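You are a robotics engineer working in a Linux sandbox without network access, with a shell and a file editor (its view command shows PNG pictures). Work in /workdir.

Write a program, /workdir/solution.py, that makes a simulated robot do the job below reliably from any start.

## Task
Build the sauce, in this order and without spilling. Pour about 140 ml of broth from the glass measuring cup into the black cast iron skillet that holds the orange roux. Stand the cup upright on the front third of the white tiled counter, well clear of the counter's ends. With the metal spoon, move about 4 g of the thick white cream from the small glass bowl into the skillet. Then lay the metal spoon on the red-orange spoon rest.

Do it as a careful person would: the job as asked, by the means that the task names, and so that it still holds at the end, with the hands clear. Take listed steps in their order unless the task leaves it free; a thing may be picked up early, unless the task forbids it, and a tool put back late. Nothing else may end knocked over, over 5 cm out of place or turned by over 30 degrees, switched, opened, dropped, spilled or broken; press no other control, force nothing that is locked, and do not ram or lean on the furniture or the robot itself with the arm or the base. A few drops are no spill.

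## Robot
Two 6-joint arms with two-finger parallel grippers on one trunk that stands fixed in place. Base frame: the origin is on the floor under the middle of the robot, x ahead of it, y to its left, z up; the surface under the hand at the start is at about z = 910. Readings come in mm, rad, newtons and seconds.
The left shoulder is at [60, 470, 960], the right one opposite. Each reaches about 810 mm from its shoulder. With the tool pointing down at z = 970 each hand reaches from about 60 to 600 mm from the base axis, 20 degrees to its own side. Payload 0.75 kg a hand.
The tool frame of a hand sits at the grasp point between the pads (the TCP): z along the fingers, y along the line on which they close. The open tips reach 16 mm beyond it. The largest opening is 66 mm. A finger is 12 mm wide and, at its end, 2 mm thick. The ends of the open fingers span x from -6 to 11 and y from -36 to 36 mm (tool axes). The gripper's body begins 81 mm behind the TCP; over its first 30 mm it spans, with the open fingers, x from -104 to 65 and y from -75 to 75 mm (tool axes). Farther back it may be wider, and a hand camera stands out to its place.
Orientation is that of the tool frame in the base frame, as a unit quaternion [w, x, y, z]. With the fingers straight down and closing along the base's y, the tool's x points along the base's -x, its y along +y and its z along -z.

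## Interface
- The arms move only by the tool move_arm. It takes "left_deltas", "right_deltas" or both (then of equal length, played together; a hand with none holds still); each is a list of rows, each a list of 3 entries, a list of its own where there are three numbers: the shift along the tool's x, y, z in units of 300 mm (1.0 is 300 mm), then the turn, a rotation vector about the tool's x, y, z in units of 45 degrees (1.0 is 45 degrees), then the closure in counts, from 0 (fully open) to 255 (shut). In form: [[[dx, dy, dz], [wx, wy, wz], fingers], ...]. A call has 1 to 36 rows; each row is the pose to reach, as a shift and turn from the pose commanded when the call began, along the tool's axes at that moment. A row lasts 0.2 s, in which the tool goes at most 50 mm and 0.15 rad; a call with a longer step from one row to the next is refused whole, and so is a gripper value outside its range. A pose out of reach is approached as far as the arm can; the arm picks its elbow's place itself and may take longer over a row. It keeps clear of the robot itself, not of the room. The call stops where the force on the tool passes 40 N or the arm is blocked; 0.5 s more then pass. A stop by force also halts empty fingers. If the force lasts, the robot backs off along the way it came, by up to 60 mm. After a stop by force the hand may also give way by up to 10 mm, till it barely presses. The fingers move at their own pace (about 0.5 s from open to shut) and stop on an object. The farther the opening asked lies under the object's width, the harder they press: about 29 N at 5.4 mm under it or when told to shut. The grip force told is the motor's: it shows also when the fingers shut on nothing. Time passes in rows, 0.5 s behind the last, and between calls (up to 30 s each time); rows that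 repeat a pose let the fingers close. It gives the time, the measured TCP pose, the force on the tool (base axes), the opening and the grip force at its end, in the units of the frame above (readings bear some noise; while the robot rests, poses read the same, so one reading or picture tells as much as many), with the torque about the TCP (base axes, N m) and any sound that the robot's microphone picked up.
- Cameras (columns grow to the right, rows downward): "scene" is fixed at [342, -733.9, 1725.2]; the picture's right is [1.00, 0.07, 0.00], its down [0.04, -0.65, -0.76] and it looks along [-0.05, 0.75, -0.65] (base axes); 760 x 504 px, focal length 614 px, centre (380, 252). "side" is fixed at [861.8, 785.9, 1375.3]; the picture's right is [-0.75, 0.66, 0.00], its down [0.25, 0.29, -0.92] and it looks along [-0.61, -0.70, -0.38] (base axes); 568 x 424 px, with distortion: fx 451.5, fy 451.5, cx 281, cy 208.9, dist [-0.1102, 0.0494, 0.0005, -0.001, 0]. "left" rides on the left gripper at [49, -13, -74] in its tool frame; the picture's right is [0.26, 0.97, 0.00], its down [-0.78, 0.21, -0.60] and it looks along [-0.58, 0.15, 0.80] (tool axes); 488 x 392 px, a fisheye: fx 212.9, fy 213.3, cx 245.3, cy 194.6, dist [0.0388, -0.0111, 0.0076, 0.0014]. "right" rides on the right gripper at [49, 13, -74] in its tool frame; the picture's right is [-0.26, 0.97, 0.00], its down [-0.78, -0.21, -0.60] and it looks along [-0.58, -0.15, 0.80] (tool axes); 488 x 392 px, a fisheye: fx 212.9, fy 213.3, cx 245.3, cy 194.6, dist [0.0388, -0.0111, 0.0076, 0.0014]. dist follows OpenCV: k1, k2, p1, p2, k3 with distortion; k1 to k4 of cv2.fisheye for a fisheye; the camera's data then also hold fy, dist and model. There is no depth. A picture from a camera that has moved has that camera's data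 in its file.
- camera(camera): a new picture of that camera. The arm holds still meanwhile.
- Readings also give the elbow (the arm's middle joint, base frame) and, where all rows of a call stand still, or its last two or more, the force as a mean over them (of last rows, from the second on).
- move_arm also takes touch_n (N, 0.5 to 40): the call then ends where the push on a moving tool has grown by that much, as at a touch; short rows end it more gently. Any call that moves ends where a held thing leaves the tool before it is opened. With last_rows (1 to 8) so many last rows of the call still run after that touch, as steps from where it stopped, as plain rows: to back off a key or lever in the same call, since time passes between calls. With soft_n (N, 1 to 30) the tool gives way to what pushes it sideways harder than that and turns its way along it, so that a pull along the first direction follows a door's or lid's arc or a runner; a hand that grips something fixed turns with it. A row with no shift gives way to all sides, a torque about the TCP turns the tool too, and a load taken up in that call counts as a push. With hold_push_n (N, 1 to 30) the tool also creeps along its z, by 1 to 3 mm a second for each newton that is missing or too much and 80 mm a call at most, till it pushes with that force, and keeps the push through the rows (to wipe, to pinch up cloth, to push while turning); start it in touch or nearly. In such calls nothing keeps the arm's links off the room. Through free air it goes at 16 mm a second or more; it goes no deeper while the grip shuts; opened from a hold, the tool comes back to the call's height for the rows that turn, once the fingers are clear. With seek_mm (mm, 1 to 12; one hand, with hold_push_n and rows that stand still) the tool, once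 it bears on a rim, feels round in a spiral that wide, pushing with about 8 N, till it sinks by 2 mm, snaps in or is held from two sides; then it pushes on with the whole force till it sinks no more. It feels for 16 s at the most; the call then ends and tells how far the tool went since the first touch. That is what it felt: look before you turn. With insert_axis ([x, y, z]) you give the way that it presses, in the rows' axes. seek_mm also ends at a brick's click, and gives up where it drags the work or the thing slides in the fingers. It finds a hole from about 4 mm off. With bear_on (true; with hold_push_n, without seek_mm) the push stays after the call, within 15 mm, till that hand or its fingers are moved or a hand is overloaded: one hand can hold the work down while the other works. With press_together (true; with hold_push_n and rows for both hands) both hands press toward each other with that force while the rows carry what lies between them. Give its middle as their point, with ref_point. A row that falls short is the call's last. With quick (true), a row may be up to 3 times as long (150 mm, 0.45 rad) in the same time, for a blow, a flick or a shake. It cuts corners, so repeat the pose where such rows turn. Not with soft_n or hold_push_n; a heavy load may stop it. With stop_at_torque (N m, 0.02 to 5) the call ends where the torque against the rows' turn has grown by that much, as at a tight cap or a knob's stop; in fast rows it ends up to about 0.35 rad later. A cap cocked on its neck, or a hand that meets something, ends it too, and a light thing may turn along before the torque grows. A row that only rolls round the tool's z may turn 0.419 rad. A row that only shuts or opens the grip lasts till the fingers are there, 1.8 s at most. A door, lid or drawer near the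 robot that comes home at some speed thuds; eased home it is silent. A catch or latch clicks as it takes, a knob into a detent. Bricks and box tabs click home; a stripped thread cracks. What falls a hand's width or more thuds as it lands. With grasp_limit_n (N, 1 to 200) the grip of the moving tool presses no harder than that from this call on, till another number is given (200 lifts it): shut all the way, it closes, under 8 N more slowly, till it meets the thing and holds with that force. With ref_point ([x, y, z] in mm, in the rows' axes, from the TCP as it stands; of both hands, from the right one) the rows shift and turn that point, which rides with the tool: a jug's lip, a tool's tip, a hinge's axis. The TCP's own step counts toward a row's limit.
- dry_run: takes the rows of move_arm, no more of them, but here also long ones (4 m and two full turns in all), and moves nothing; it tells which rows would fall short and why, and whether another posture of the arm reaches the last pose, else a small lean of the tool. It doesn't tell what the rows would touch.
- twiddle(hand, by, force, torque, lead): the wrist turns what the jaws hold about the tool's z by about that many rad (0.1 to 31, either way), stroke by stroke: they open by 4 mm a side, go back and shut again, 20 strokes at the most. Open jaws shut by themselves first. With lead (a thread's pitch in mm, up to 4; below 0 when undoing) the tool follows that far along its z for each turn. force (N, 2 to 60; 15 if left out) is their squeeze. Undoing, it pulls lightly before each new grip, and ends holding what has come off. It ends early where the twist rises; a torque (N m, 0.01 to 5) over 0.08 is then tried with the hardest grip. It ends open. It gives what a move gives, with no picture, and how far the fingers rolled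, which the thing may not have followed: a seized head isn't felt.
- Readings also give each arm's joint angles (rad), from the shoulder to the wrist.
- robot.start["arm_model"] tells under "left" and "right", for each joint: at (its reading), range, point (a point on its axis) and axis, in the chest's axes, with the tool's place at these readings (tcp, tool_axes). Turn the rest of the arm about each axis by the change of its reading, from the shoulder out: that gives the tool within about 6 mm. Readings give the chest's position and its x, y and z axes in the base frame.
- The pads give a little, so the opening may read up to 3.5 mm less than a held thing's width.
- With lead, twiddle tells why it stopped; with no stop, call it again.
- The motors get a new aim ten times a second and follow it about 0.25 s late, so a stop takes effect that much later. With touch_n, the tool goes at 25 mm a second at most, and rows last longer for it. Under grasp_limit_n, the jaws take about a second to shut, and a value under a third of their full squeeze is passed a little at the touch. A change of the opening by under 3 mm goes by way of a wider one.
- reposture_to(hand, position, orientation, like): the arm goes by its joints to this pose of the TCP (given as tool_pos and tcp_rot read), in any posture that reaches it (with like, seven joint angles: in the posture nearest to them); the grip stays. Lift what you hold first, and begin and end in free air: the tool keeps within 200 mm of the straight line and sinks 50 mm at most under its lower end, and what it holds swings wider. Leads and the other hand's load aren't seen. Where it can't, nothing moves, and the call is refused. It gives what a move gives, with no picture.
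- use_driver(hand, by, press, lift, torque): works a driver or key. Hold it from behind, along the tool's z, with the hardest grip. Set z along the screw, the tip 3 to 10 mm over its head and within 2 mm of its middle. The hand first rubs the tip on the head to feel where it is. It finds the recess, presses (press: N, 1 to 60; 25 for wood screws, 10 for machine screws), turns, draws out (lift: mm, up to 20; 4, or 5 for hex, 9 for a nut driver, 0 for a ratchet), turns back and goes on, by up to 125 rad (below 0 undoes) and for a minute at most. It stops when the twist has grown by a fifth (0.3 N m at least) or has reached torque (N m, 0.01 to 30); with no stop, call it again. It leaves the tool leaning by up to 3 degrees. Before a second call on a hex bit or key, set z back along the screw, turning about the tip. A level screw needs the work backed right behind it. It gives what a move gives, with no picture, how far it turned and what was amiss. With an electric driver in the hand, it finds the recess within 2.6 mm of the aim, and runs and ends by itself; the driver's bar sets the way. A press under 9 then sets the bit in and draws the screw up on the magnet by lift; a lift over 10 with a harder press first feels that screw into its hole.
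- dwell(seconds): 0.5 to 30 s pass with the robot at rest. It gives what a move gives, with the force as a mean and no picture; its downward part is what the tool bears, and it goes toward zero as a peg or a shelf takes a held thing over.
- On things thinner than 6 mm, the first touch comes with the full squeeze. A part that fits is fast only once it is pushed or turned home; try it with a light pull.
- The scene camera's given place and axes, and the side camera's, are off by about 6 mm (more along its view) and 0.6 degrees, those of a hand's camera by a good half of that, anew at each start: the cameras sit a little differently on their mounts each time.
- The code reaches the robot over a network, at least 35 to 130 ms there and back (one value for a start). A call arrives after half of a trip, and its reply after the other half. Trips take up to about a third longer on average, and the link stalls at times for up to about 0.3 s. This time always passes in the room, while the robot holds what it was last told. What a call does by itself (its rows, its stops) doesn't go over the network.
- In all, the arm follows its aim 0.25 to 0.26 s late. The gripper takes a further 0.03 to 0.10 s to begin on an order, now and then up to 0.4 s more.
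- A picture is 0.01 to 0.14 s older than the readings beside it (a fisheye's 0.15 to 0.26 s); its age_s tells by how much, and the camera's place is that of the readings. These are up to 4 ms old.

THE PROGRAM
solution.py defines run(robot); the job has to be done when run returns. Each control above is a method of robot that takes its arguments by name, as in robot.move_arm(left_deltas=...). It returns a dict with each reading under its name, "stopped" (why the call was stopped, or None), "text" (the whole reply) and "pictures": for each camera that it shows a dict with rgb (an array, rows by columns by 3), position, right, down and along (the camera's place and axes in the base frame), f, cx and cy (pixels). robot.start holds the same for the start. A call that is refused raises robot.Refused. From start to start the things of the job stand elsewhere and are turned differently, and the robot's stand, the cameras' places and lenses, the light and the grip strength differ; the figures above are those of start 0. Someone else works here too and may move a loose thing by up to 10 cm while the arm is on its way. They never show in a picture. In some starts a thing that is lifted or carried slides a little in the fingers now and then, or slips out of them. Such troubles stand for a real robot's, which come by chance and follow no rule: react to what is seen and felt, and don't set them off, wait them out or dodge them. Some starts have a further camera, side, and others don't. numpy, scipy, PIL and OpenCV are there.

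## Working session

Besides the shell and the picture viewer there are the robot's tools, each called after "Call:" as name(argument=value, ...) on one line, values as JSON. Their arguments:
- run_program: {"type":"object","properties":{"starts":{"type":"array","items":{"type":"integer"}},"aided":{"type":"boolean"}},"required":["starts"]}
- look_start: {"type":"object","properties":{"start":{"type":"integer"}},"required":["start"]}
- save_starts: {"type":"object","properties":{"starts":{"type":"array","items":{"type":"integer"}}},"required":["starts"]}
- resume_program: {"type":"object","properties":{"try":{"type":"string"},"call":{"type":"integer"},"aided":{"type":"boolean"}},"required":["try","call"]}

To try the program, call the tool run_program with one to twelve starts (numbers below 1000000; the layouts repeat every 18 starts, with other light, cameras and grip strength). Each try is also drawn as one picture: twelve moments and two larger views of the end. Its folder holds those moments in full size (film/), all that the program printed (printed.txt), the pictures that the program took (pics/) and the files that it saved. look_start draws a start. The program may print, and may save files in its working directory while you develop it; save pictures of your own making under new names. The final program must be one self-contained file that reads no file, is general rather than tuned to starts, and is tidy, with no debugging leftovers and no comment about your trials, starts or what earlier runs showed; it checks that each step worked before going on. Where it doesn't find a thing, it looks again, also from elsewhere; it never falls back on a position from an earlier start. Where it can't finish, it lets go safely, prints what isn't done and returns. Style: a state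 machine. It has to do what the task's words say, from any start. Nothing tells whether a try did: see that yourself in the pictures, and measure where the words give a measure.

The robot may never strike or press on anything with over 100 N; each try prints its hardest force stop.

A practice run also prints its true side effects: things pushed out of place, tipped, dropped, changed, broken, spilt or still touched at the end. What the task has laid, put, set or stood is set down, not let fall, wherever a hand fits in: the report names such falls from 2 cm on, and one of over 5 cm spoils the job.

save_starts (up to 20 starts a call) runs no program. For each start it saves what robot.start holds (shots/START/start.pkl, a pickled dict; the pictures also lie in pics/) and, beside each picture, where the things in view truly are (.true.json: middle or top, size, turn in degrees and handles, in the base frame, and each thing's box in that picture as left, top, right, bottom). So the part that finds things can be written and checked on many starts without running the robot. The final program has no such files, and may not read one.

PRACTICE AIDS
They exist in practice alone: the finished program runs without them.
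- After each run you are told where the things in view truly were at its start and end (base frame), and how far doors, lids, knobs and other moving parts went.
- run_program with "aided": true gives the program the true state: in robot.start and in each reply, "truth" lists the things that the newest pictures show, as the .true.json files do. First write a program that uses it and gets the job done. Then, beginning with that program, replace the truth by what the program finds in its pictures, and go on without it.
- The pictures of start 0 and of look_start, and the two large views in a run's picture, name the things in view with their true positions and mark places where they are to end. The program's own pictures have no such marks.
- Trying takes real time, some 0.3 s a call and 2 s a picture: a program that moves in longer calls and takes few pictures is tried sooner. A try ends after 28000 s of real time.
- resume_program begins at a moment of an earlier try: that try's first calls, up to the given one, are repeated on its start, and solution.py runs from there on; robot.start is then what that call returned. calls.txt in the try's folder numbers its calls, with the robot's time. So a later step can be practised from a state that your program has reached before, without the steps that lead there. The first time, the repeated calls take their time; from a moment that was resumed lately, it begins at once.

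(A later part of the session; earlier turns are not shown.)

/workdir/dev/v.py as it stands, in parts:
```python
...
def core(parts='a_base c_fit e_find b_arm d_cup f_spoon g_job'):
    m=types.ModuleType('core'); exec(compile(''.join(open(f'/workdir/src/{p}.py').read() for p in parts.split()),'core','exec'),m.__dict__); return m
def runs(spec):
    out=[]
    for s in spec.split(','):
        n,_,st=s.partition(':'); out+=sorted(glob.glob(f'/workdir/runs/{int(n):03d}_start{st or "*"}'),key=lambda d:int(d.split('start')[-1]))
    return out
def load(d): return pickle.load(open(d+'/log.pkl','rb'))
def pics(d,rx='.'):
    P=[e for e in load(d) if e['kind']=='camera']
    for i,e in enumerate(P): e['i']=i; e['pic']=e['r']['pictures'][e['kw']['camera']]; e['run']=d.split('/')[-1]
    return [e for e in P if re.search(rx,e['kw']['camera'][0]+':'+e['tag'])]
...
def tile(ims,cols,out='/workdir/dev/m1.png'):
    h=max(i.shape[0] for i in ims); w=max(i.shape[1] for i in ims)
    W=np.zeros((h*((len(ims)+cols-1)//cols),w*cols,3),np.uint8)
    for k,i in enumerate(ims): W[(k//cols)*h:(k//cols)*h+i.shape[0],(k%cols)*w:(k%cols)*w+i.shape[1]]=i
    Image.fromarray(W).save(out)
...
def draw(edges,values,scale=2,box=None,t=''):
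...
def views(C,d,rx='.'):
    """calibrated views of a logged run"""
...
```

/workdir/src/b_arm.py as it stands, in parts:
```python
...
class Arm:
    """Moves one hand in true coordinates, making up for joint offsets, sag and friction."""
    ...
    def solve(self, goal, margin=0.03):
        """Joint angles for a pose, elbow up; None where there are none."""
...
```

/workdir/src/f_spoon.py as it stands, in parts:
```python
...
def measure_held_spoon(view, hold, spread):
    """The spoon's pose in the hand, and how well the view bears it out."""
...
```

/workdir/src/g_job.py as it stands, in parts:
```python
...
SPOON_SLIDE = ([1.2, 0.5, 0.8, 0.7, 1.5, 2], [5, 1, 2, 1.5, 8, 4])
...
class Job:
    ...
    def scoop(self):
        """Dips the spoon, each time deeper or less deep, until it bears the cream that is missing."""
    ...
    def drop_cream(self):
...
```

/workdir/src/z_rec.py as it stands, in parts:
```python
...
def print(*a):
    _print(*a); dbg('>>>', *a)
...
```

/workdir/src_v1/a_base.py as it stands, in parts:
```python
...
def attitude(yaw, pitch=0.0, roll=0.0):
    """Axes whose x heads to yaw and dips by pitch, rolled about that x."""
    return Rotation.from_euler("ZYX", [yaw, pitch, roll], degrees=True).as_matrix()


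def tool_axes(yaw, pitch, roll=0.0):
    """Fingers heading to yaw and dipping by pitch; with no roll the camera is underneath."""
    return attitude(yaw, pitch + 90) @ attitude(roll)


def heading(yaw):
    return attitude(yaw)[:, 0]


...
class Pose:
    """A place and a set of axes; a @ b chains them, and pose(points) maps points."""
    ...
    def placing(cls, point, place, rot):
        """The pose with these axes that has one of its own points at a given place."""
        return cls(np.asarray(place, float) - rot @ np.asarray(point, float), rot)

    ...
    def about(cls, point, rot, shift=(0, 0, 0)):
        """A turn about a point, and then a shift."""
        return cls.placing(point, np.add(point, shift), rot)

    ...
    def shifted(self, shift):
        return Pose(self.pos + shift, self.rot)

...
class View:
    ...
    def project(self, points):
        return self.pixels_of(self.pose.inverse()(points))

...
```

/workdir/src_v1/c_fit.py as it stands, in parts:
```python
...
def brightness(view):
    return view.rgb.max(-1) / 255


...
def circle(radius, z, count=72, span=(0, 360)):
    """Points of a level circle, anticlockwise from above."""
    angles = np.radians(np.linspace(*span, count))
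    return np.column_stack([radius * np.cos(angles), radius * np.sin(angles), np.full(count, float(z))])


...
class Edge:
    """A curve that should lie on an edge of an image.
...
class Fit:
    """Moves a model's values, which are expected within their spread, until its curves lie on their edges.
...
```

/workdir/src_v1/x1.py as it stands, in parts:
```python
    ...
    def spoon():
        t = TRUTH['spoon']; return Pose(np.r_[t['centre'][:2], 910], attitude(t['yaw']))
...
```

Call:
run_program(starts=[10,14,16,18,22,27,25], aided=true)

```text
start 10: the program ran to its end; ended at 242 s after 125 calls; force stops 0; side effects: none; picture: runs/038_start10/film.png
truly, at the start (base frame, mm): measuring cup middle [420.0, -260.0, 959.0], turned -135.0 degrees; cast iron skillet middle [365.0, -85.0, 935.0], turned -135.0 degrees; front counter top [400.0, -170.0, 910.0], turned -90.0 degrees; spoon middle [370.0, 313.0, 919.0], turned 169.0 degrees; prep bowl middle [430.0, 160.0, 932.0], turned -90.0 degrees; spoon rest middle [398.0, 423.0, 917.0], turned 87.0 degrees; roasted chilli middle [596.0, -491.0, 938.0], turned -52.0 degrees; roasted chilli middle [593.0, -596.0, 938.0], turned 50.0 degrees; roasted chilli middle [666.0, -511.0, 939.0], turned -110.0 degrees; roasted chilli middle [659.0, -625.0, 938.0], turned 125.0 degrees
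truly, at the end (base frame, mm): measuring cup middle [420.0, -260.0, 959.0], turned -135.0 degrees; cast iron skillet middle [365.0, -85.0, 935.0], turned -135.0 degrees; front counter top [400.0, -170.0, 910.0], turned -90.0 degrees; spoon middle [372.0, 311.0, 919.0], turned 171.0 degrees; prep bowl middle [430.0, 160.0, 932.0], turned -90.0 degrees; spoon rest middle [398.0, 423.0, 917.0], turned 87.0 degrees; sausage slice middle [695.0, 377.0, 935.0], turned -23.0 degrees; sausage half slice middle [706.0, 312.0, 935.0], turned -178.0 degrees; sausage half slice middle [711.0, 356.0, 934.0], turned 100.0 degrees; shrimp piece middle [720.0, 245.0, 936.0], turned 179.0 degrees; sausage half slice middle [727.0, 304.0, 935.0], turned 178.0 degrees; sausage slice middle [722.0, 395.0, 934.0], turned 44.0 degrees; roasted chilli middle [596.0, -491.0, 938.0], turned -52.0 degrees; shrimp piece middle [734.0, 261.0, 936.0], turned 179.0 degrees; sausage slice middle [729.0, 399.0, 941.0], turned -156.0 degrees; shrimp piece middle [728.0, 228.0, 935.0], turned 176.0 degrees
truly, parts that move: top drawer slides from 0 (shut) to 475 (open) mm: 0 at the start, 0 to 0 on the way, 0 at the end
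RES 3.5 16 3.1/4/-7 3.1/4/-8 3.1/4/-7 3.1/4/-7 3.1/4/-7 3.1/4/-8 3.1/4/-8 ypr [ 0. -1.  4.]
RES 4.5 14 3.1/2/-7 3.1/2/-8 3.1/2/-7 3.1/2/-8 3.1/2/-7 3.1/1/-8 3.1/2/-7 ypr [-0. -1.  2.]
RES 7.5 14 3.4/2/-8 3.4/2/-8 3.4/2/-7 3.4/2/-7 3.4/2/-8 3.4/2/-8 3.4/2/-8 ypr [-0. -2.  2.]
RES 4.5 19 3.4/4/-8 3.4/4/-7 3.4/4/-7 3.4/5/-7 3.4/5/-8 3.4/5/-7 3.4/5/-8 ypr [ 0. -1.  5.]
wall 745 began 21:54:35

start 14: the program ran to its end; ended at 236 s after 124 calls; force stops 0; side effects: none; picture: runs/038_start14/film.png
truly, at the start (base frame, mm): measuring cup middle [420.0, -210.0, 959.0], turned -135.0 degrees; cast iron skillet middle [365.0, -35.0, 935.0], turned -135.0 degrees; front counter top [400.0, -120.0, 910.0], turned -90.0 degrees; spoon middle [443.0, 355.0, 919.0], turned -23.0 degrees; prep bowl middle [430.0, 210.0, 932.0], turned -90.0 degrees; spoon rest middle [410.0, 485.0, 917.0], turned -90.0 degrees; roasted chilli middle [596.0, -441.0, 938.0], turned -52.0 degrees; roasted chilli middle [593.0, -546.0, 938.0], turned 50.0 degrees; roasted chilli middle [666.0, -461.0, 939.0], turned -110.0 degrees; roasted chilli middle [659.0, -575.0, 938.0], turned 125.0 degrees; wooden board middle [665.0, -565.0, 919.0], turned -89.0 degrees
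truly, at the end (base frame, mm): measuring cup middle [420.0, -210.0, 959.0], turned -135.0 degrees; cast iron skillet middle [365.0, -35.0, 935.0], turned -135.0 degrees; front counter top [400.0, -120.0, 910.0], turned -90.0 degrees; spoon middle [408.0, 364.0, 919.0], turned -22.0 degrees; prep bowl middle [430.0, 210.0, 932.0], turned -90.0 degrees; spoon rest middle [410.0, 485.0, 917.0], turned -90.0 degrees; sausage slice middle [695.0, 427.0, 935.0], turned -23.0 degrees; sausage half slice middle [706.0, 362.0, 935.0], turned -178.0 degrees; sausage half slice middle [711.0, 406.0, 934.0], turned 100.0 degrees; shrimp piece middle [720.0, 295.0, 936.0], turned 179.0 degrees; sausage half slice middle [727.0, 354.0, 935.0], turned 178.0 degrees; sausage slice middle [722.0, 445.0, 934.0], turned 44.0 degrees; shrimp piece middle [734.0, 311.0, 936.0], turned 179.0 degrees; shrimp piece middle [728.0, 278.0, 935.0], turned 176.0 degrees; sausage slice middle [729.0, 449.0, 941.0], turned -156.0 degrees; sausage slice middle [738.0, 403.0, 941.0], turned 3.0 degrees
truly, parts that move: top drawer slides from 0 (shut) to 475 (open) mm: 0 at the start, 0 to 0 on the way, 0 at the end
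T 7.5 14 the left arm was stopped (stopped in row 1 (left hand): the held thing 4.9/0/-9 0.0/14/-105
RES 4.5 19 4.9/3/-12 5.3/3/-12 5.3/2/-12 5.3/1/-12 5.3/2/-12 4.9/7/-17 4.9/7/-16 ypr [-1. 10.  3.]
RES 3.5 16 3.1/4/-6 3.1/4/-6 3.1/3/-6 3.1/4/-6 3.1/4/-6 3.1/4/-7 3.1/4/-6 ypr [-1. -1. -2.]
RES 4.5 14 3.2/4/-6 3.2/4/-6 3.2/4/-6 3.2/4/-6 3.2/4/-6 3.2/4/-6 3.2/4/-6 ypr [ 0. -1.  4.]
wall 722 began 21:56:24

start 16: the program ran to its end; ended at 246 s after 126 calls; force stops 0; side effects: none; picture: runs/038_start16/film.png
truly, at the start (base frame, mm): measuring cup middle [420.0, -360.0, 959.0], turned -135.0 degrees; cast iron skillet middle [365.0, -185.0, 935.0], turned -135.0 degrees; front counter top [400.0, -270.0, 910.0], turned -90.0 degrees; spoon middle [364.0, 165.0, 919.0], turned -7.0 degrees; prep bowl middle [430.0, 60.0, 932.0], turned -90.0 degrees; spoon rest middle [410.0, 335.0, 917.0], turned -90.0 degrees
truly, at the end (base frame, mm): measuring cup middle [420.0, -360.0, 959.0], turned -135.0 degrees; cast iron skillet middle [365.0, -185.0, 935.0], turned -135.0 degrees; front counter top [400.0, -270.0, 910.0], turned -90.0 degrees; spoon middle [365.0, 160.0, 919.0], turned -7.0 degrees; prep bowl middle [430.0, 60.0, 932.0], turned -90.0 degrees; spoon rest middle [410.0, 335.0, 917.0], turned -90.0 degrees; top drawer middle [506.0, 280.0, 780.0], slid to 0.0 (shut 0.0, open 475.0); sausage half slice middle [706.0, 212.0, 935.0], turned -178.0 degrees; sausage slice middle [695.0, 276.0, 935.0], turned -23.0 degrees; shrimp piece middle [720.0, 145.0, 936.0], turned 179.0 degrees; sausage half slice middle [711.0, 256.0, 934.0], turned 100.0 degrees; shrimp piece middle [728.0, 128.0, 935.0], turned 176.0 degrees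; shrimp piece middle [724.0, 91.0, 935.0], turned -102.0 degrees; sausage half slice middle [727.0, 204.0, 935.0], turned 178.0 degrees; shrimp piece middle [734.0, 161.0, 936.0], turned 179.0 degrees; second drawer middle [506.0, 280.0, 636.0], slid to 0.0 (shut 0.0, open 475.0)
truly, parts that move: stove oven dial turns from 0 (shut) to 260 (open) degrees: 0 at the start, 0 to 0 on the way, 0 at the end; top drawer slides from 0 (shut) to 475 (open) mm: 0 at the start, 0 to 0 on the way, 0 at the end; second drawer slides from 0 (shut) to 475 (open) mm: 0 at the start, 0 to 0 on the way, 0 at the end
RES 4.5 14 5.0/2/-10 5.0/2/-10 5.0/2/-10 5.0/2/-10 5.0/2/-10 5.0/3/-10 5.0/3/-9 ypr [0. 2. 0.]
RES 7.5 14 5.0/2/-10 5.0/1/-10 5.0/2/-11 5.0/2/-11 5.0/2/-11 5.0/2/-11 5.0/2/-10 ypr [ 0.  1. -0.]
RES 4.5 19 2.9/1/-7 2.9/1/-7 2.9/1/-7 2.9/1/-7 2.9/1/-7 2.9/1/-7 2.9/0/-7 ypr [-0. -2.  1.]
RES 3.5 16 3.2/3/-7 3.2/3/-8 3.2/3/-8 3.2/3/-8 3.2/3/-7 3.2/3/-7 3.2/4/-7 ypr [-0. -1.  3.]
wall 743 began 21:56:05

start 18: the program ran to its end; ended at 211 s after 121 calls; force stops 0; side effects: none; picture: runs/038_start18/film.png
truly, at the start (base frame, mm): measuring cup middle [370.0, -210.0, 959.0], turned -135.0 degrees; cast iron skillet middle [315.0, -35.0, 935.0], turned -135.0 degrees; front counter top [350.0, -120.0, 910.0], turned -90.0 degrees; spoon middle [343.0, 369.0, 919.0], turned 171.0 degrees; prep bowl middle [380.0, 210.0, 932.0], turned -90.0 degrees; spoon rest middle [360.0, 485.0, 917.0], turned -90.0 degrees; roasted chilli middle [546.0, -441.0, 938.0], turned -52.0 degrees; roasted chilli middle [543.0, -546.0, 938.0], turned 50.0 degrees; roasted chilli middle [616.0, -461.0, 939.0], turned -110.0 degrees; roasted chilli middle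 [609.0, -575.0, 938.0], turned 125.0 degrees; wooden board middle [615.0, -565.0, 919.0], turned -89.0 degrees; roasted chilli middle [684.0, -439.0, 936.0], turned -78.0 degrees; roasted chilli middle [678.0, -562.0, 937.0], turned 68.0 degrees
truly, at the end (base frame, mm): measuring cup middle [370.0, -210.0, 959.0], turned -135.0 degrees; cast iron skillet middle [315.0, -35.0, 935.0], turned -135.0 degrees; front counter top [350.0, -120.0, 910.0], turned -90.0 degrees; spoon middle [395.0, 358.0, 919.0], turned 164.0 degrees; prep bowl middle [380.0, 210.0, 932.0], turned -90.0 degrees; spoon rest middle [360.0, 485.0, 917.0], turned -90.0 degrees; sausage slice middle [645.0, 427.0, 935.0], turned -23.0 degrees; sausage half slice middle [656.0, 362.0, 935.0], turned -178.0 degrees; sausage half slice middle [661.0, 406.0, 934.0], turned 100.0 degrees; shrimp piece middle [670.0, 295.0, 936.0], turned 179.0 degrees; sausage half slice middle [677.0, 354.0, 935.0], turned 178.0 degrees; sausage slice middle [672.0, 445.0, 934.0], turned 44.0 degrees; shrimp piece middle [684.0, 311.0, 936.0], turned 179.0 degrees; shrimp piece middle [678.0, 278.0, 935.0], turned 176.0 degrees; sausage slice middle [688.0, 403.0, 941.0], turned 3.0 degrees; shrimp piece middle [689.0, 329.0, 935.0], turned -179.0 degrees
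truly, parts that move: top drawer slides from 0 (shut) to 475 (open) mm: 0 at the start, 0 to 0 on the way, 0 at the end
RES 4.5 14 3.1/1/-11 3.1/1/-10 3.1/1/-10 3.1/1/-9 3.1/1/-9 3.1/1/-10 3.1/1/-10 ypr [-1. -1.  2.]
T 7.5 14 the left arm was stopped (stopped in row 1 (left hand): the held thing 4.8/1/-13 0.0/14/-113
RES 4.5 19 3.4/14/-11 3.1/14/-10 3.1/14/-11 3.1/15/-10 3.1/16/-11 3.1/16/-11 3.1/16/-12 ypr [-3. -1. -3.]
RES 3.5 16 3.1/10/-11 3.1/44/3 3.1/44/3 ypr [-1. 23. -2.]
wall 667 began 21:56:18

start 22: the program ran to its end; ended at 215 s after 128 calls; force stops 0; side effects: dessert spoon is still touched; dessert spoon was dropped, not set down; picture: runs/038_start22/film.png
truly, at the start (base frame, mm): measuring cup middle [370.0, -210.0, 959.0], turned -135.0 degrees; cast iron skillet middle [315.0, -35.0, 935.0], turned -135.0 degrees; front counter top [350.0, -120.0, 910.0], turned -90.0 degrees; spoon middle [297.0, 334.0, 919.0], turned 4.0 degrees; prep bowl middle [380.0, 210.0, 932.0], turned -90.0 degrees; spoon rest middle [385.0, 520.0, 917.0], turned 137.0 degrees; roasted chilli middle [546.0, -441.0, 938.0], turned -52.0 degrees; roasted chilli middle [543.0, -546.0, 938.0], turned 50.0 degrees; roasted chilli middle [616.0, -461.0, 939.0], turned -110.0 degrees; roasted chilli middle [609.0, -575.0, 938.0], turned 125.0 degrees; wooden board middle [615.0, -565.0, 919.0], turned -89.0 degrees; top drawer middle [455.0, 430.0, 780.0], slid to 0.0 (shut 0.0, open 475.0); roasted chilli middle [684.0, -439.0, 936.0], turned -78.0 degrees; sausage half slice middle [656.0, 362.0, 935.0], turned -178.0 degrees; roasted chilli middle [678.0, -562.0, 937.0], turned 68.0 degrees; sausage slice middle [645.0, 427.0, 935.0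], turned -23.0 degrees
truly, at the end (base frame, mm): measuring cup middle [370.0, -210.0, 959.0], turned -135.0 degrees; cast iron skillet middle [315.0, -35.0, 935.0], turned -135.0 degrees; front counter top [350.0, -120.0, 910.0], turned -90.0 degrees; spoon middle [178.0, 309.0, 890.0], turned -14.0 degrees; prep bowl middle [380.0, 210.0, 932.0], turned -90.0 degrees; spoon rest middle [385.0, 520.0, 917.0], turned 137.0 degrees; roasted chilli middle [546.0, -441.0, 938.0], turned -52.0 degrees; roasted chilli middle [543.0, -546.0, 938.0], turned 50.0 degrees; sausage half slice middle [656.0, 362.0, 935.0], turned -178.0 degrees; sausage slice middle [645.0, 427.0, 935.0], turned -23.0 degrees; shrimp piece middle [670.0, 295.0, 936.0], turned 179.0 degrees; sausage half slice middle [661.0, 406.0, 934.0], turned 100.0 degrees; shrimp piece middle [678.0, 278.0, 935.0], turned 176.0 degrees; shrimp piece middle [674.0, 242.0, 935.0], turned -102.0 degrees; sausage half slice middle [677.0, 354.0, 935.0], turned 178.0 degrees; shrimp piece middle [684.0, 311.0, 936.0], turned 179.0 degrees
truly, parts that move: top drawer slides from 0 (shut) to 475 (open) mm: 0 at the start, 0 to 0 on the way, 0 at the end; second drawer slides from 0 (shut) to 475 (open) mm: 0 at the start, 0 to 0 on the way, 0 at the end
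RES 3.5 16 3.2/1/-7 3.2/2/-7 3.2/2/-6 3.2/2/-7 3.2/1/-6 3.2/2/-6 3.2/2/-7 ypr [-0. -1. -2.]
RES 4.5 14 3.5/1/-7 3.2/34/3 3.2/34/3 ypr [ 1. 32.  1.]
T 7.5 14 the left arm was stopped (stopped in row 1 (left hand): the held thing 4.9/1/-10 0.0/103/-127
T 4.5 19 the spoon is not seen 
survey: the spoon is not seen
survey: the spoon is not seen
wall 764 began 21:54:34

start 27: the program ran to its end; ended at 218 s after 114 calls; force stops 0; side effects: none; picture: runs/038_start27/film.png
truly, at the start (base frame, mm): measuring cup middle [370.0, -160.0, 959.0], turned -135.0 degrees; cast iron skillet middle [315.0, 15.0, 935.0], turned -135.0 degrees; front counter top [350.0, -70.0, 910.0], turned -90.0 degrees; spoon middle [319.0, 386.0, 919.0], turned -162.0 degrees; prep bowl middle [380.0, 260.0, 932.0], turned -90.0 degrees; spoon rest middle [370.0, 557.0, 917.0], turned 128.0 degrees; roasted chilli middle [543.0, -496.0, 938.0], turned 50.0 degrees; roasted chilli middle [546.0, -391.0, 938.0], turned -52.0 degrees; sausage slice middle [645.0, 477.0, 935.0], turned -23.0 degrees; roasted chilli middle [609.0, -525.0, 938.0], turned 125.0 degrees; roasted chilli middle [616.0, -411.0, 939.0], turned -110.0 degrees; sausage half slice middle [656.0, 412.0, 935.0], turned -178.0 degrees; sausage half slice middle [661.0, 456.0, 934.0], turned 100.0 degrees; wooden board middle [615.0, -515.0, 919.0], turned -89.0 degrees; sausage slice middle [672.0, 495.0, 934.0], turned 44.0 degrees; sausage slice middle [679.0, 499.0, 941.0], turned -156.0 degrees
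truly, at the end (base frame, mm): measuring cup middle [370.0, -160.0, 959.0], turned -135.0 degrees; cast iron skillet middle [315.0, 15.0, 935.0], turned -135.0 degrees; front counter top [350.0, -70.0, 910.0], turned -90.0 degrees; spoon middle [343.0, 434.0, 919.0], turned -162.0 degrees; prep bowl middle [380.0, 260.0, 932.0], turned -90.0 degrees; spoon rest middle [370.0, 557.0, 917.0], turned 128.0 degrees; sausage slice middle [645.0, 477.0, 935.0], turned -23.0 degrees; sausage half slice middle [656.0, 412.0, 935.0], turned -178.0 degrees; sausage half slice middle [661.0, 456.0, 934.0], turned 100.0 degrees; roasted chilli middle [543.0, -496.0, 938.0], turned 50.0 degrees; roasted chilli middle [546.0, -391.0, 938.0], turned -52.0 degrees; sausage slice middle [672.0, 495.0, 934.0], turned 44.0 degrees; sausage half slice middle [677.0, 404.0, 935.0], turned 178.0 degrees; shrimp piece middle [670.0, 345.0, 936.0], turned 179.0 degrees; sausage slice middle [679.0, 499.0, 941.0], turned -156.0 degrees; sausage slice middle [688.0, 453.0, 941.0], turned 3.0 degrees
T 3.5 16 the spoon is not seen 
RES 4.5 14 3.4/5/-9 3.4/5/-8 3.4/5/-8 3.4/5/-8 3.4/5/-8 3.4/5/-9 3.4/5/-9 ypr [ 0. -2.  6.]
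RES 7.5 14 4.8/1/-11 4.8/1/-11 4.8/3/-11 4.8/3/-10 4.8/3/-10 4.8/3/-11 4.8/3/-11 ypr [ 0.  1. -0.]
RES 4.5 19 3.1/0/-9 3.1/0/-8 3.1/0/-8 3.1/1/-8 3.1/0/-8 3.1/1/-8 3.1/1/-9 ypr [-0. -2.  1.]
wall 711 began 21:54:35

start 25: the program ran to its end; ended at 247 s after 123 calls; force stops 1, the hardest at 40 N; side effects: none; picture: runs/038_start25/film.png
truly, at the start (base frame, mm): measuring cup middle [370.0, -210.0, 959.0], turned -135.0 degrees; cast iron skillet middle [315.0, -35.0, 935.0], turned -135.0 degrees; front counter top [350.0, -120.0, 910.0], turned -90.0 degrees; spoon middle [365.0, 367.0, 919.0], turned 167.0 degrees; prep bowl middle [380.0, 210.0, 932.0], turned -90.0 degrees; spoon rest middle [360.0, 485.0, 917.0], turned -90.0 degrees; roasted chilli middle [546.0, -441.0, 938.0], turned -52.0 degrees; roasted chilli middle [543.0, -546.0, 938.0], turned 50.0 degrees; roasted chilli middle [616.0, -461.0, 939.0], turned -110.0 degrees; roasted chilli middle [609.0, -575.0, 938.0], turned 125.0 degrees; wooden board middle [615.0, -565.0, 919.0], turned -89.0 degrees; roasted chilli middle [684.0, -439.0, 936.0], turned -78.0 degrees; roasted chilli middle [678.0, -562.0, 937.0], turned 68.0 degrees
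truly, at the end (base frame, mm): measuring cup middle [370.0, -210.0, 959.0], turned -135.0 degrees; cast iron skillet middle [315.0, -35.0, 935.0], turned -135.0 degrees; front counter top [350.0, -120.0, 910.0], turned -90.0 degrees; spoon middle [366.0, 362.0, 919.0], turned 165.0 degrees; prep bowl middle [380.0, 210.0, 932.0], turned -90.0 degrees; spoon rest middle [360.0, 485.0, 917.0], turned -90.0 degrees; top drawer middle [455.0, 430.0, 780.0], slid to 0.0 (shut 0.0, open 475.0); sausage slice middle [645.0, 427.0, 935.0], turned -23.0 degrees; sausage half slice middle [656.0, 362.0, 935.0], turned -178.0 degrees; sausage half slice middle [661.0, 406.0, 934.0], turned 100.0 degrees; shrimp piece middle [670.0, 295.0, 936.0], turned 179.0 degrees; sausage half slice middle [677.0, 354.0, 935.0], turned 178.0 degrees; sausage slice middle [672.0, 445.0, 934.0], turned 44.0 degrees; shrimp piece middle [684.0, 311.0, 936.0], turned 179.0 degrees; sausage slice middle [679.0, 449.0, 941.0], turned -156.0 degrees; shrimp piece middle [678.0, 278.0, 935.0], turned 176.0 degrees
truly, parts that move: top drawer slides from 0 (shut) to 475 (open) mm: 0 at the start, 0 to 0 on the way, 0 at the end; second drawer slides from 0 (shut) to 475 (open) mm: 0 at the start, 0 to 0 on the way, 0 at the end
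RES 4.5 14 3.2/2/-9 3.2/2/-8 3.2/2/-8 3.2/2/-9 3.2/2/-9 3.2/2/-9 3.2/2/-9 ypr [-1. -2. -1.]
RES 7.5 14 5.2/2/-12 5.2/3/-13 5.2/3/-12 5.2/2/-13 5.2/2/-12 5.2/2/-13 4.8/3/-12 ypr [-1. -1. -1.]
RES 4.5 19 3.2/0/-9 3.2/0/-8 3.2/1/-8 3.2/1/-9 3.2/1/-8 3.2/1/-8 3.2/1/-9 ypr [-1. -2.  1.]
RES 3.5 16 16.8/16/-9 3.2/8/-8 3.2/8/-8 3.2/8/-8 3.2/8/-8 3.2/9/-8 3.2/9/-8 ypr [-3. -3. -6.]
wall 780 began 21:54:35
```

```bash
cd /workdir/dev; cat > t38.py <<'E'
from v import *
C=core()
class R: start=pickle.load(open('/workdir/shots/0/start.pkl','rb'))
a=C.Arm(R,'left')
G=C.Pose.placing(C.FINGERTIP,[16,0,5.5],C.tool_axes(180,115))
for rel in (180,150,120,90):
  for up in (0,12,25):
    o=[]
    for r in range(150,640,40):
        b=-20; sp=C.Pose(np.r_[a.chain.shoulder[:2]+r*C.heading(b)[:2],910],C.attitude(b+rel))
        t=sp@C.Pose.about([16,0,5.5],C.attitude(0,-up))@G
        ok=[h for h in range(0,200,10) if a.solve(t.shifted(h*C.UP),0.07) is not None]
        o.append(f"{r}:{max(ok) if ok else '-'}")
    print(rel,up,' '.join(o))
E
python t38.py; python - <<'E'
from v import *
for d,ns in (('/workdir/runs/038_start14',None),('/workdir/runs/038_start18',None),('/workdir/runs/038_start22',None),('/workdir/runs/037_start25',None),('/workdir/runs/037_start16',None)):
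    L=[e for e in load(d) if e['kind']!='camera']
    for i,e in enumerate(L):
        r=e['r']; w=r['left_width']; f=r['left_gripper_force']
        g=e['kw']['left_deltas'][-1][2] if 'left_deltas' in e['kw'] else None
        if g==255 and (f<15 or r['stopped']): print(d[-11:],e['n'],r['time'],w,f,r['stopped'],[x['r']['left_gripper_force'] for x in L[i-2:i+2]])
E
python v.py 36:26 'l:take_spoon$' 2 2.5 300 60 488 260 >/dev/null; python - <<'E'
from v import *
P=pics('/workdir/runs/036_start26'); S=pickle.load(open('/workdir/runs/036_start26/start.pkl','rb'))
ims=[cv2.resize(P[26]['pic']['rgb'][80:280,300:488],None,fx=3,fy=3,interpolation=cv2.INTER_CUBIC)]
im=np.array(Image.open('/workdir/start0/pics/000_side.png').convert('RGB')); ims.append(cv2.resize(im,None,fx=1.5,fy=1.5,interpolation=cv2.INTER_CUBIC))
tile(ims,2)
E
```

```text
180 0 150:180 190:190 230:190 270:180 310:170 350:160 390:140 430:100 470:60 510:- 550:- 590:- 630:-
180 12 150:150 190:150 230:150 270:140 310:120 350:100 390:70 430:20 470:- 510:- 550:- 590:- 630:-
180 25 150:120 190:110 230:100 270:90 310:60 350:30 390:- 430:- 470:- 510:- 550:- 590:- 630:-
150 0 150:190 190:190 230:190 270:190 310:190 350:180 390:150 430:120 470:80 510:10 550:- 590:- 630:-
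150 12 150:160 190:160 230:160 270:150 310:140 350:120 390:100 430:60 470:0 510:- 550:- 590:- 630:-
150 25 150:130 190:130 230:120 270:110 310:90 350:60 390:20 430:- 470:- 510:- 550:- 590:- 630:-
120 0 150:190 190:190 230:190 270:190 310:190 350:190 390:190 430:180 470:140 510:90 550:- 590:- 630:-
120 12 150:180 190:190 230:190 270:190 310:190 350:190 390:180 430:150 470:110 510:40 550:- 590:- 630:-
120 25 150:150 190:160 230:170 270:170 310:170 350:160 390:140 430:110 470:60 510:- 550:- 590:- 630:-
90 0 150:190 190:190 230:190 270:190 310:190 350:190 390:190 430:190 470:190 510:160 550:90 590:- 630:-
90 12 150:190 190:190 230:190 270:190 310:190 350:190 390:190 430:190 470:190 510:180 550:100 590:- 630:-
90 25 150:190 190:190 230:190 270:190 310:190 350:190 390:190 430:190 470:190 510:190 550:110 590:- 630:-
038_start14 27 41.1 0.0 22.2 stopped in row 1 (left hand): the held thing left the tool; the commanded pose is now the measured one [28.0, 22.0, 22.2, 0.1]
038_start18 56 96.3 0.0 19.1 stopped in row 1 (left hand): the held thing left the tool; the commanded pose is now the measured one [24.8, 19.0, 19.1, 0.1]
038_start22 72 123.0 0.0 20.9 stopped in row 1 (left hand): the held thing left the tool; the commanded pose is now the measured one [26.8, 21.3, 20.9, 0.1]
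037_start16 85 160.4 0.0 22.8 stopped in row 6 (left hand): the held thing left the tool; the commanded pose is now the measured one [0.1, 31.3, 22.8, 0.0]
```

View /workdir/dev/m1.png

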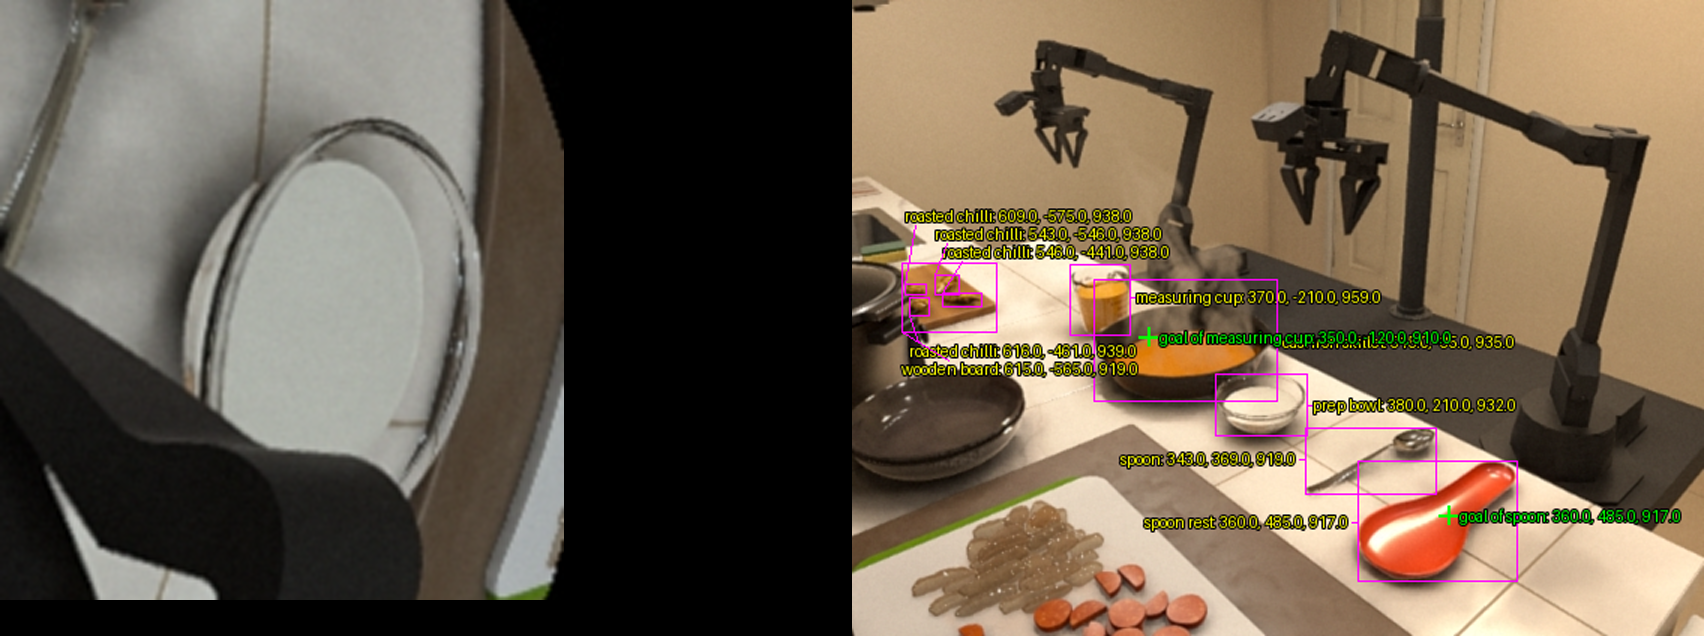

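```bash
cd /workdir/dev; grep -l "4\.5\|gram" t*.py | head; cat > t39.py <<'E'
from v import *
C=core(); ims=[]
for d in runs(sys.argv[1]):
    V=views(C,d,'l:(scoop.watch_spoon|drop_cream.watch_spoon)')
    for k,v in enumerate(V):
        if not (v.e['tag'].startswith('drop') or (k+1<len(V) and V[k+1].e['tag'].startswith('drop'))): continue
        hold,_=C.measure_held_spoon(v,C.Pose(*v.e['job']['spoon_hold']),C.SPOON_SLIDE[0]); spoon=v.tool@hold
        def outline(x): return spoon(C.circle(x[2],0,48)*[x[3],1,1]+[x[0],x[1],11])
        E=C.Edge(v,C.brightness(v),outline,-1,0.06)
        f=max([C.Fit([E],[66,0,w,1.15],[4,1.5,1.5,0.12],tries=2) for w in (7,9.5,12,14.5)],key=lambda f:f.support[0])
        t=f"{v.name[:7]} {3.1*(f.values[2]/11)**4.5:.1f}g s{f.support[0]:.2f}"; print(t,v.e['tag'][:5],f.values)
        c=v.project(spoon([66,0,11])); ims.append(draw([E],f.values,2.5,(c[0]-50,0,c[0]+50,95),t))
tile(ims,6)
E
python t39.py 36,35
```

```text
t32.py
10/47 s 3.7g s0.84 scoop [74.77 -0.57 11.42  1.36]
10/48 d 3.8g s0.86 drop_ [75.05 -0.6  11.5   1.36]
14/45 s 4.6g s0.63 scoop [72.34 -0.31 11.99  1.12]
14/46 d 6.1g s0.74 drop_ [74.76 -0.13 12.8   1.23]
19/35 s 4.0g s0.62 scoop [72.93 -0.49 11.62  1.22]
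19/36 d 3.8g s0.61 drop_ [72.4  -0.77 11.49  1.2 ]
22/36 s 3.4g s0.97 scoop [74.3  -0.54 11.22  1.14]
22/37 d 3.3g s0.98 drop_ [74.32 -0.52 11.16  1.13]
23/34 s 4.6g s0.77 scoop [75.16 -0.43 12.03  1.11]
23/35 d 4.0g s0.72 drop_ [75.12 -0.09 11.62  1.19]
30/70 s 3.5g s0.71 scoop [72.33  0.3  11.27  1.08]
30/71 d 3.4g s0.72 drop_ [71.84  0.15 11.21  1.07]
6/38 sc 4.3g s0.71 scoop [75.8  -0.49 11.85  1.37]
6/39 dr 3.9g s0.75 drop_ [75.52 -0.84 11.6   1.38]
10/73 s 4.7g s0.82 scoop [71.82 -0.99 12.09  1.2 ]
10/74 d 4.8g s0.87 drop_ [71.6  -0.92 12.1   1.18]
13/44 s 3.6g s0.70 scoop [76.29 -0.34 11.37  1.23]
13/45 d 3.5g s0.70 drop_ [75.53 -0.5  11.32  1.21]
14/38 s 4.4g s0.85 scoop [71.9   0.33 11.87  1.27]
14/39 d 4.1g s0.83 drop_ [71.57  0.14 11.73  1.22]
15/42 s 4.3g s0.76 scoop [75.33 -0.75 11.81  1.41]
15/43 d 4.0g s0.79 drop_ [74.82 -0.96 11.67  1.39]
17/34 s 4.0g s0.65 scoop [76.19 -0.48 11.66  1.36]
17/35 d 4.2g s0.66 drop_ [77.02 -0.56 11.79  1.34]
18/34 s 3.6g s0.77 scoop [76.05 -0.89 11.37  1.38]
18/35 d 3.6g s0.75 drop_ [75.69 -0.7  11.39  1.35]
25/36 s 3.5g s0.72 scoop [77.41 -0.15 11.27  1.2 ]
25/37 d 3.4g s0.77 drop_ [77.46 -0.21 11.23  1.25]
27/34 s 3.8g s0.84 scoop [76.04 -0.16 11.52  1.38]
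27/35 d 3.8g s0.83 drop_ [75.83 -0.27 11.48  1.38]
```

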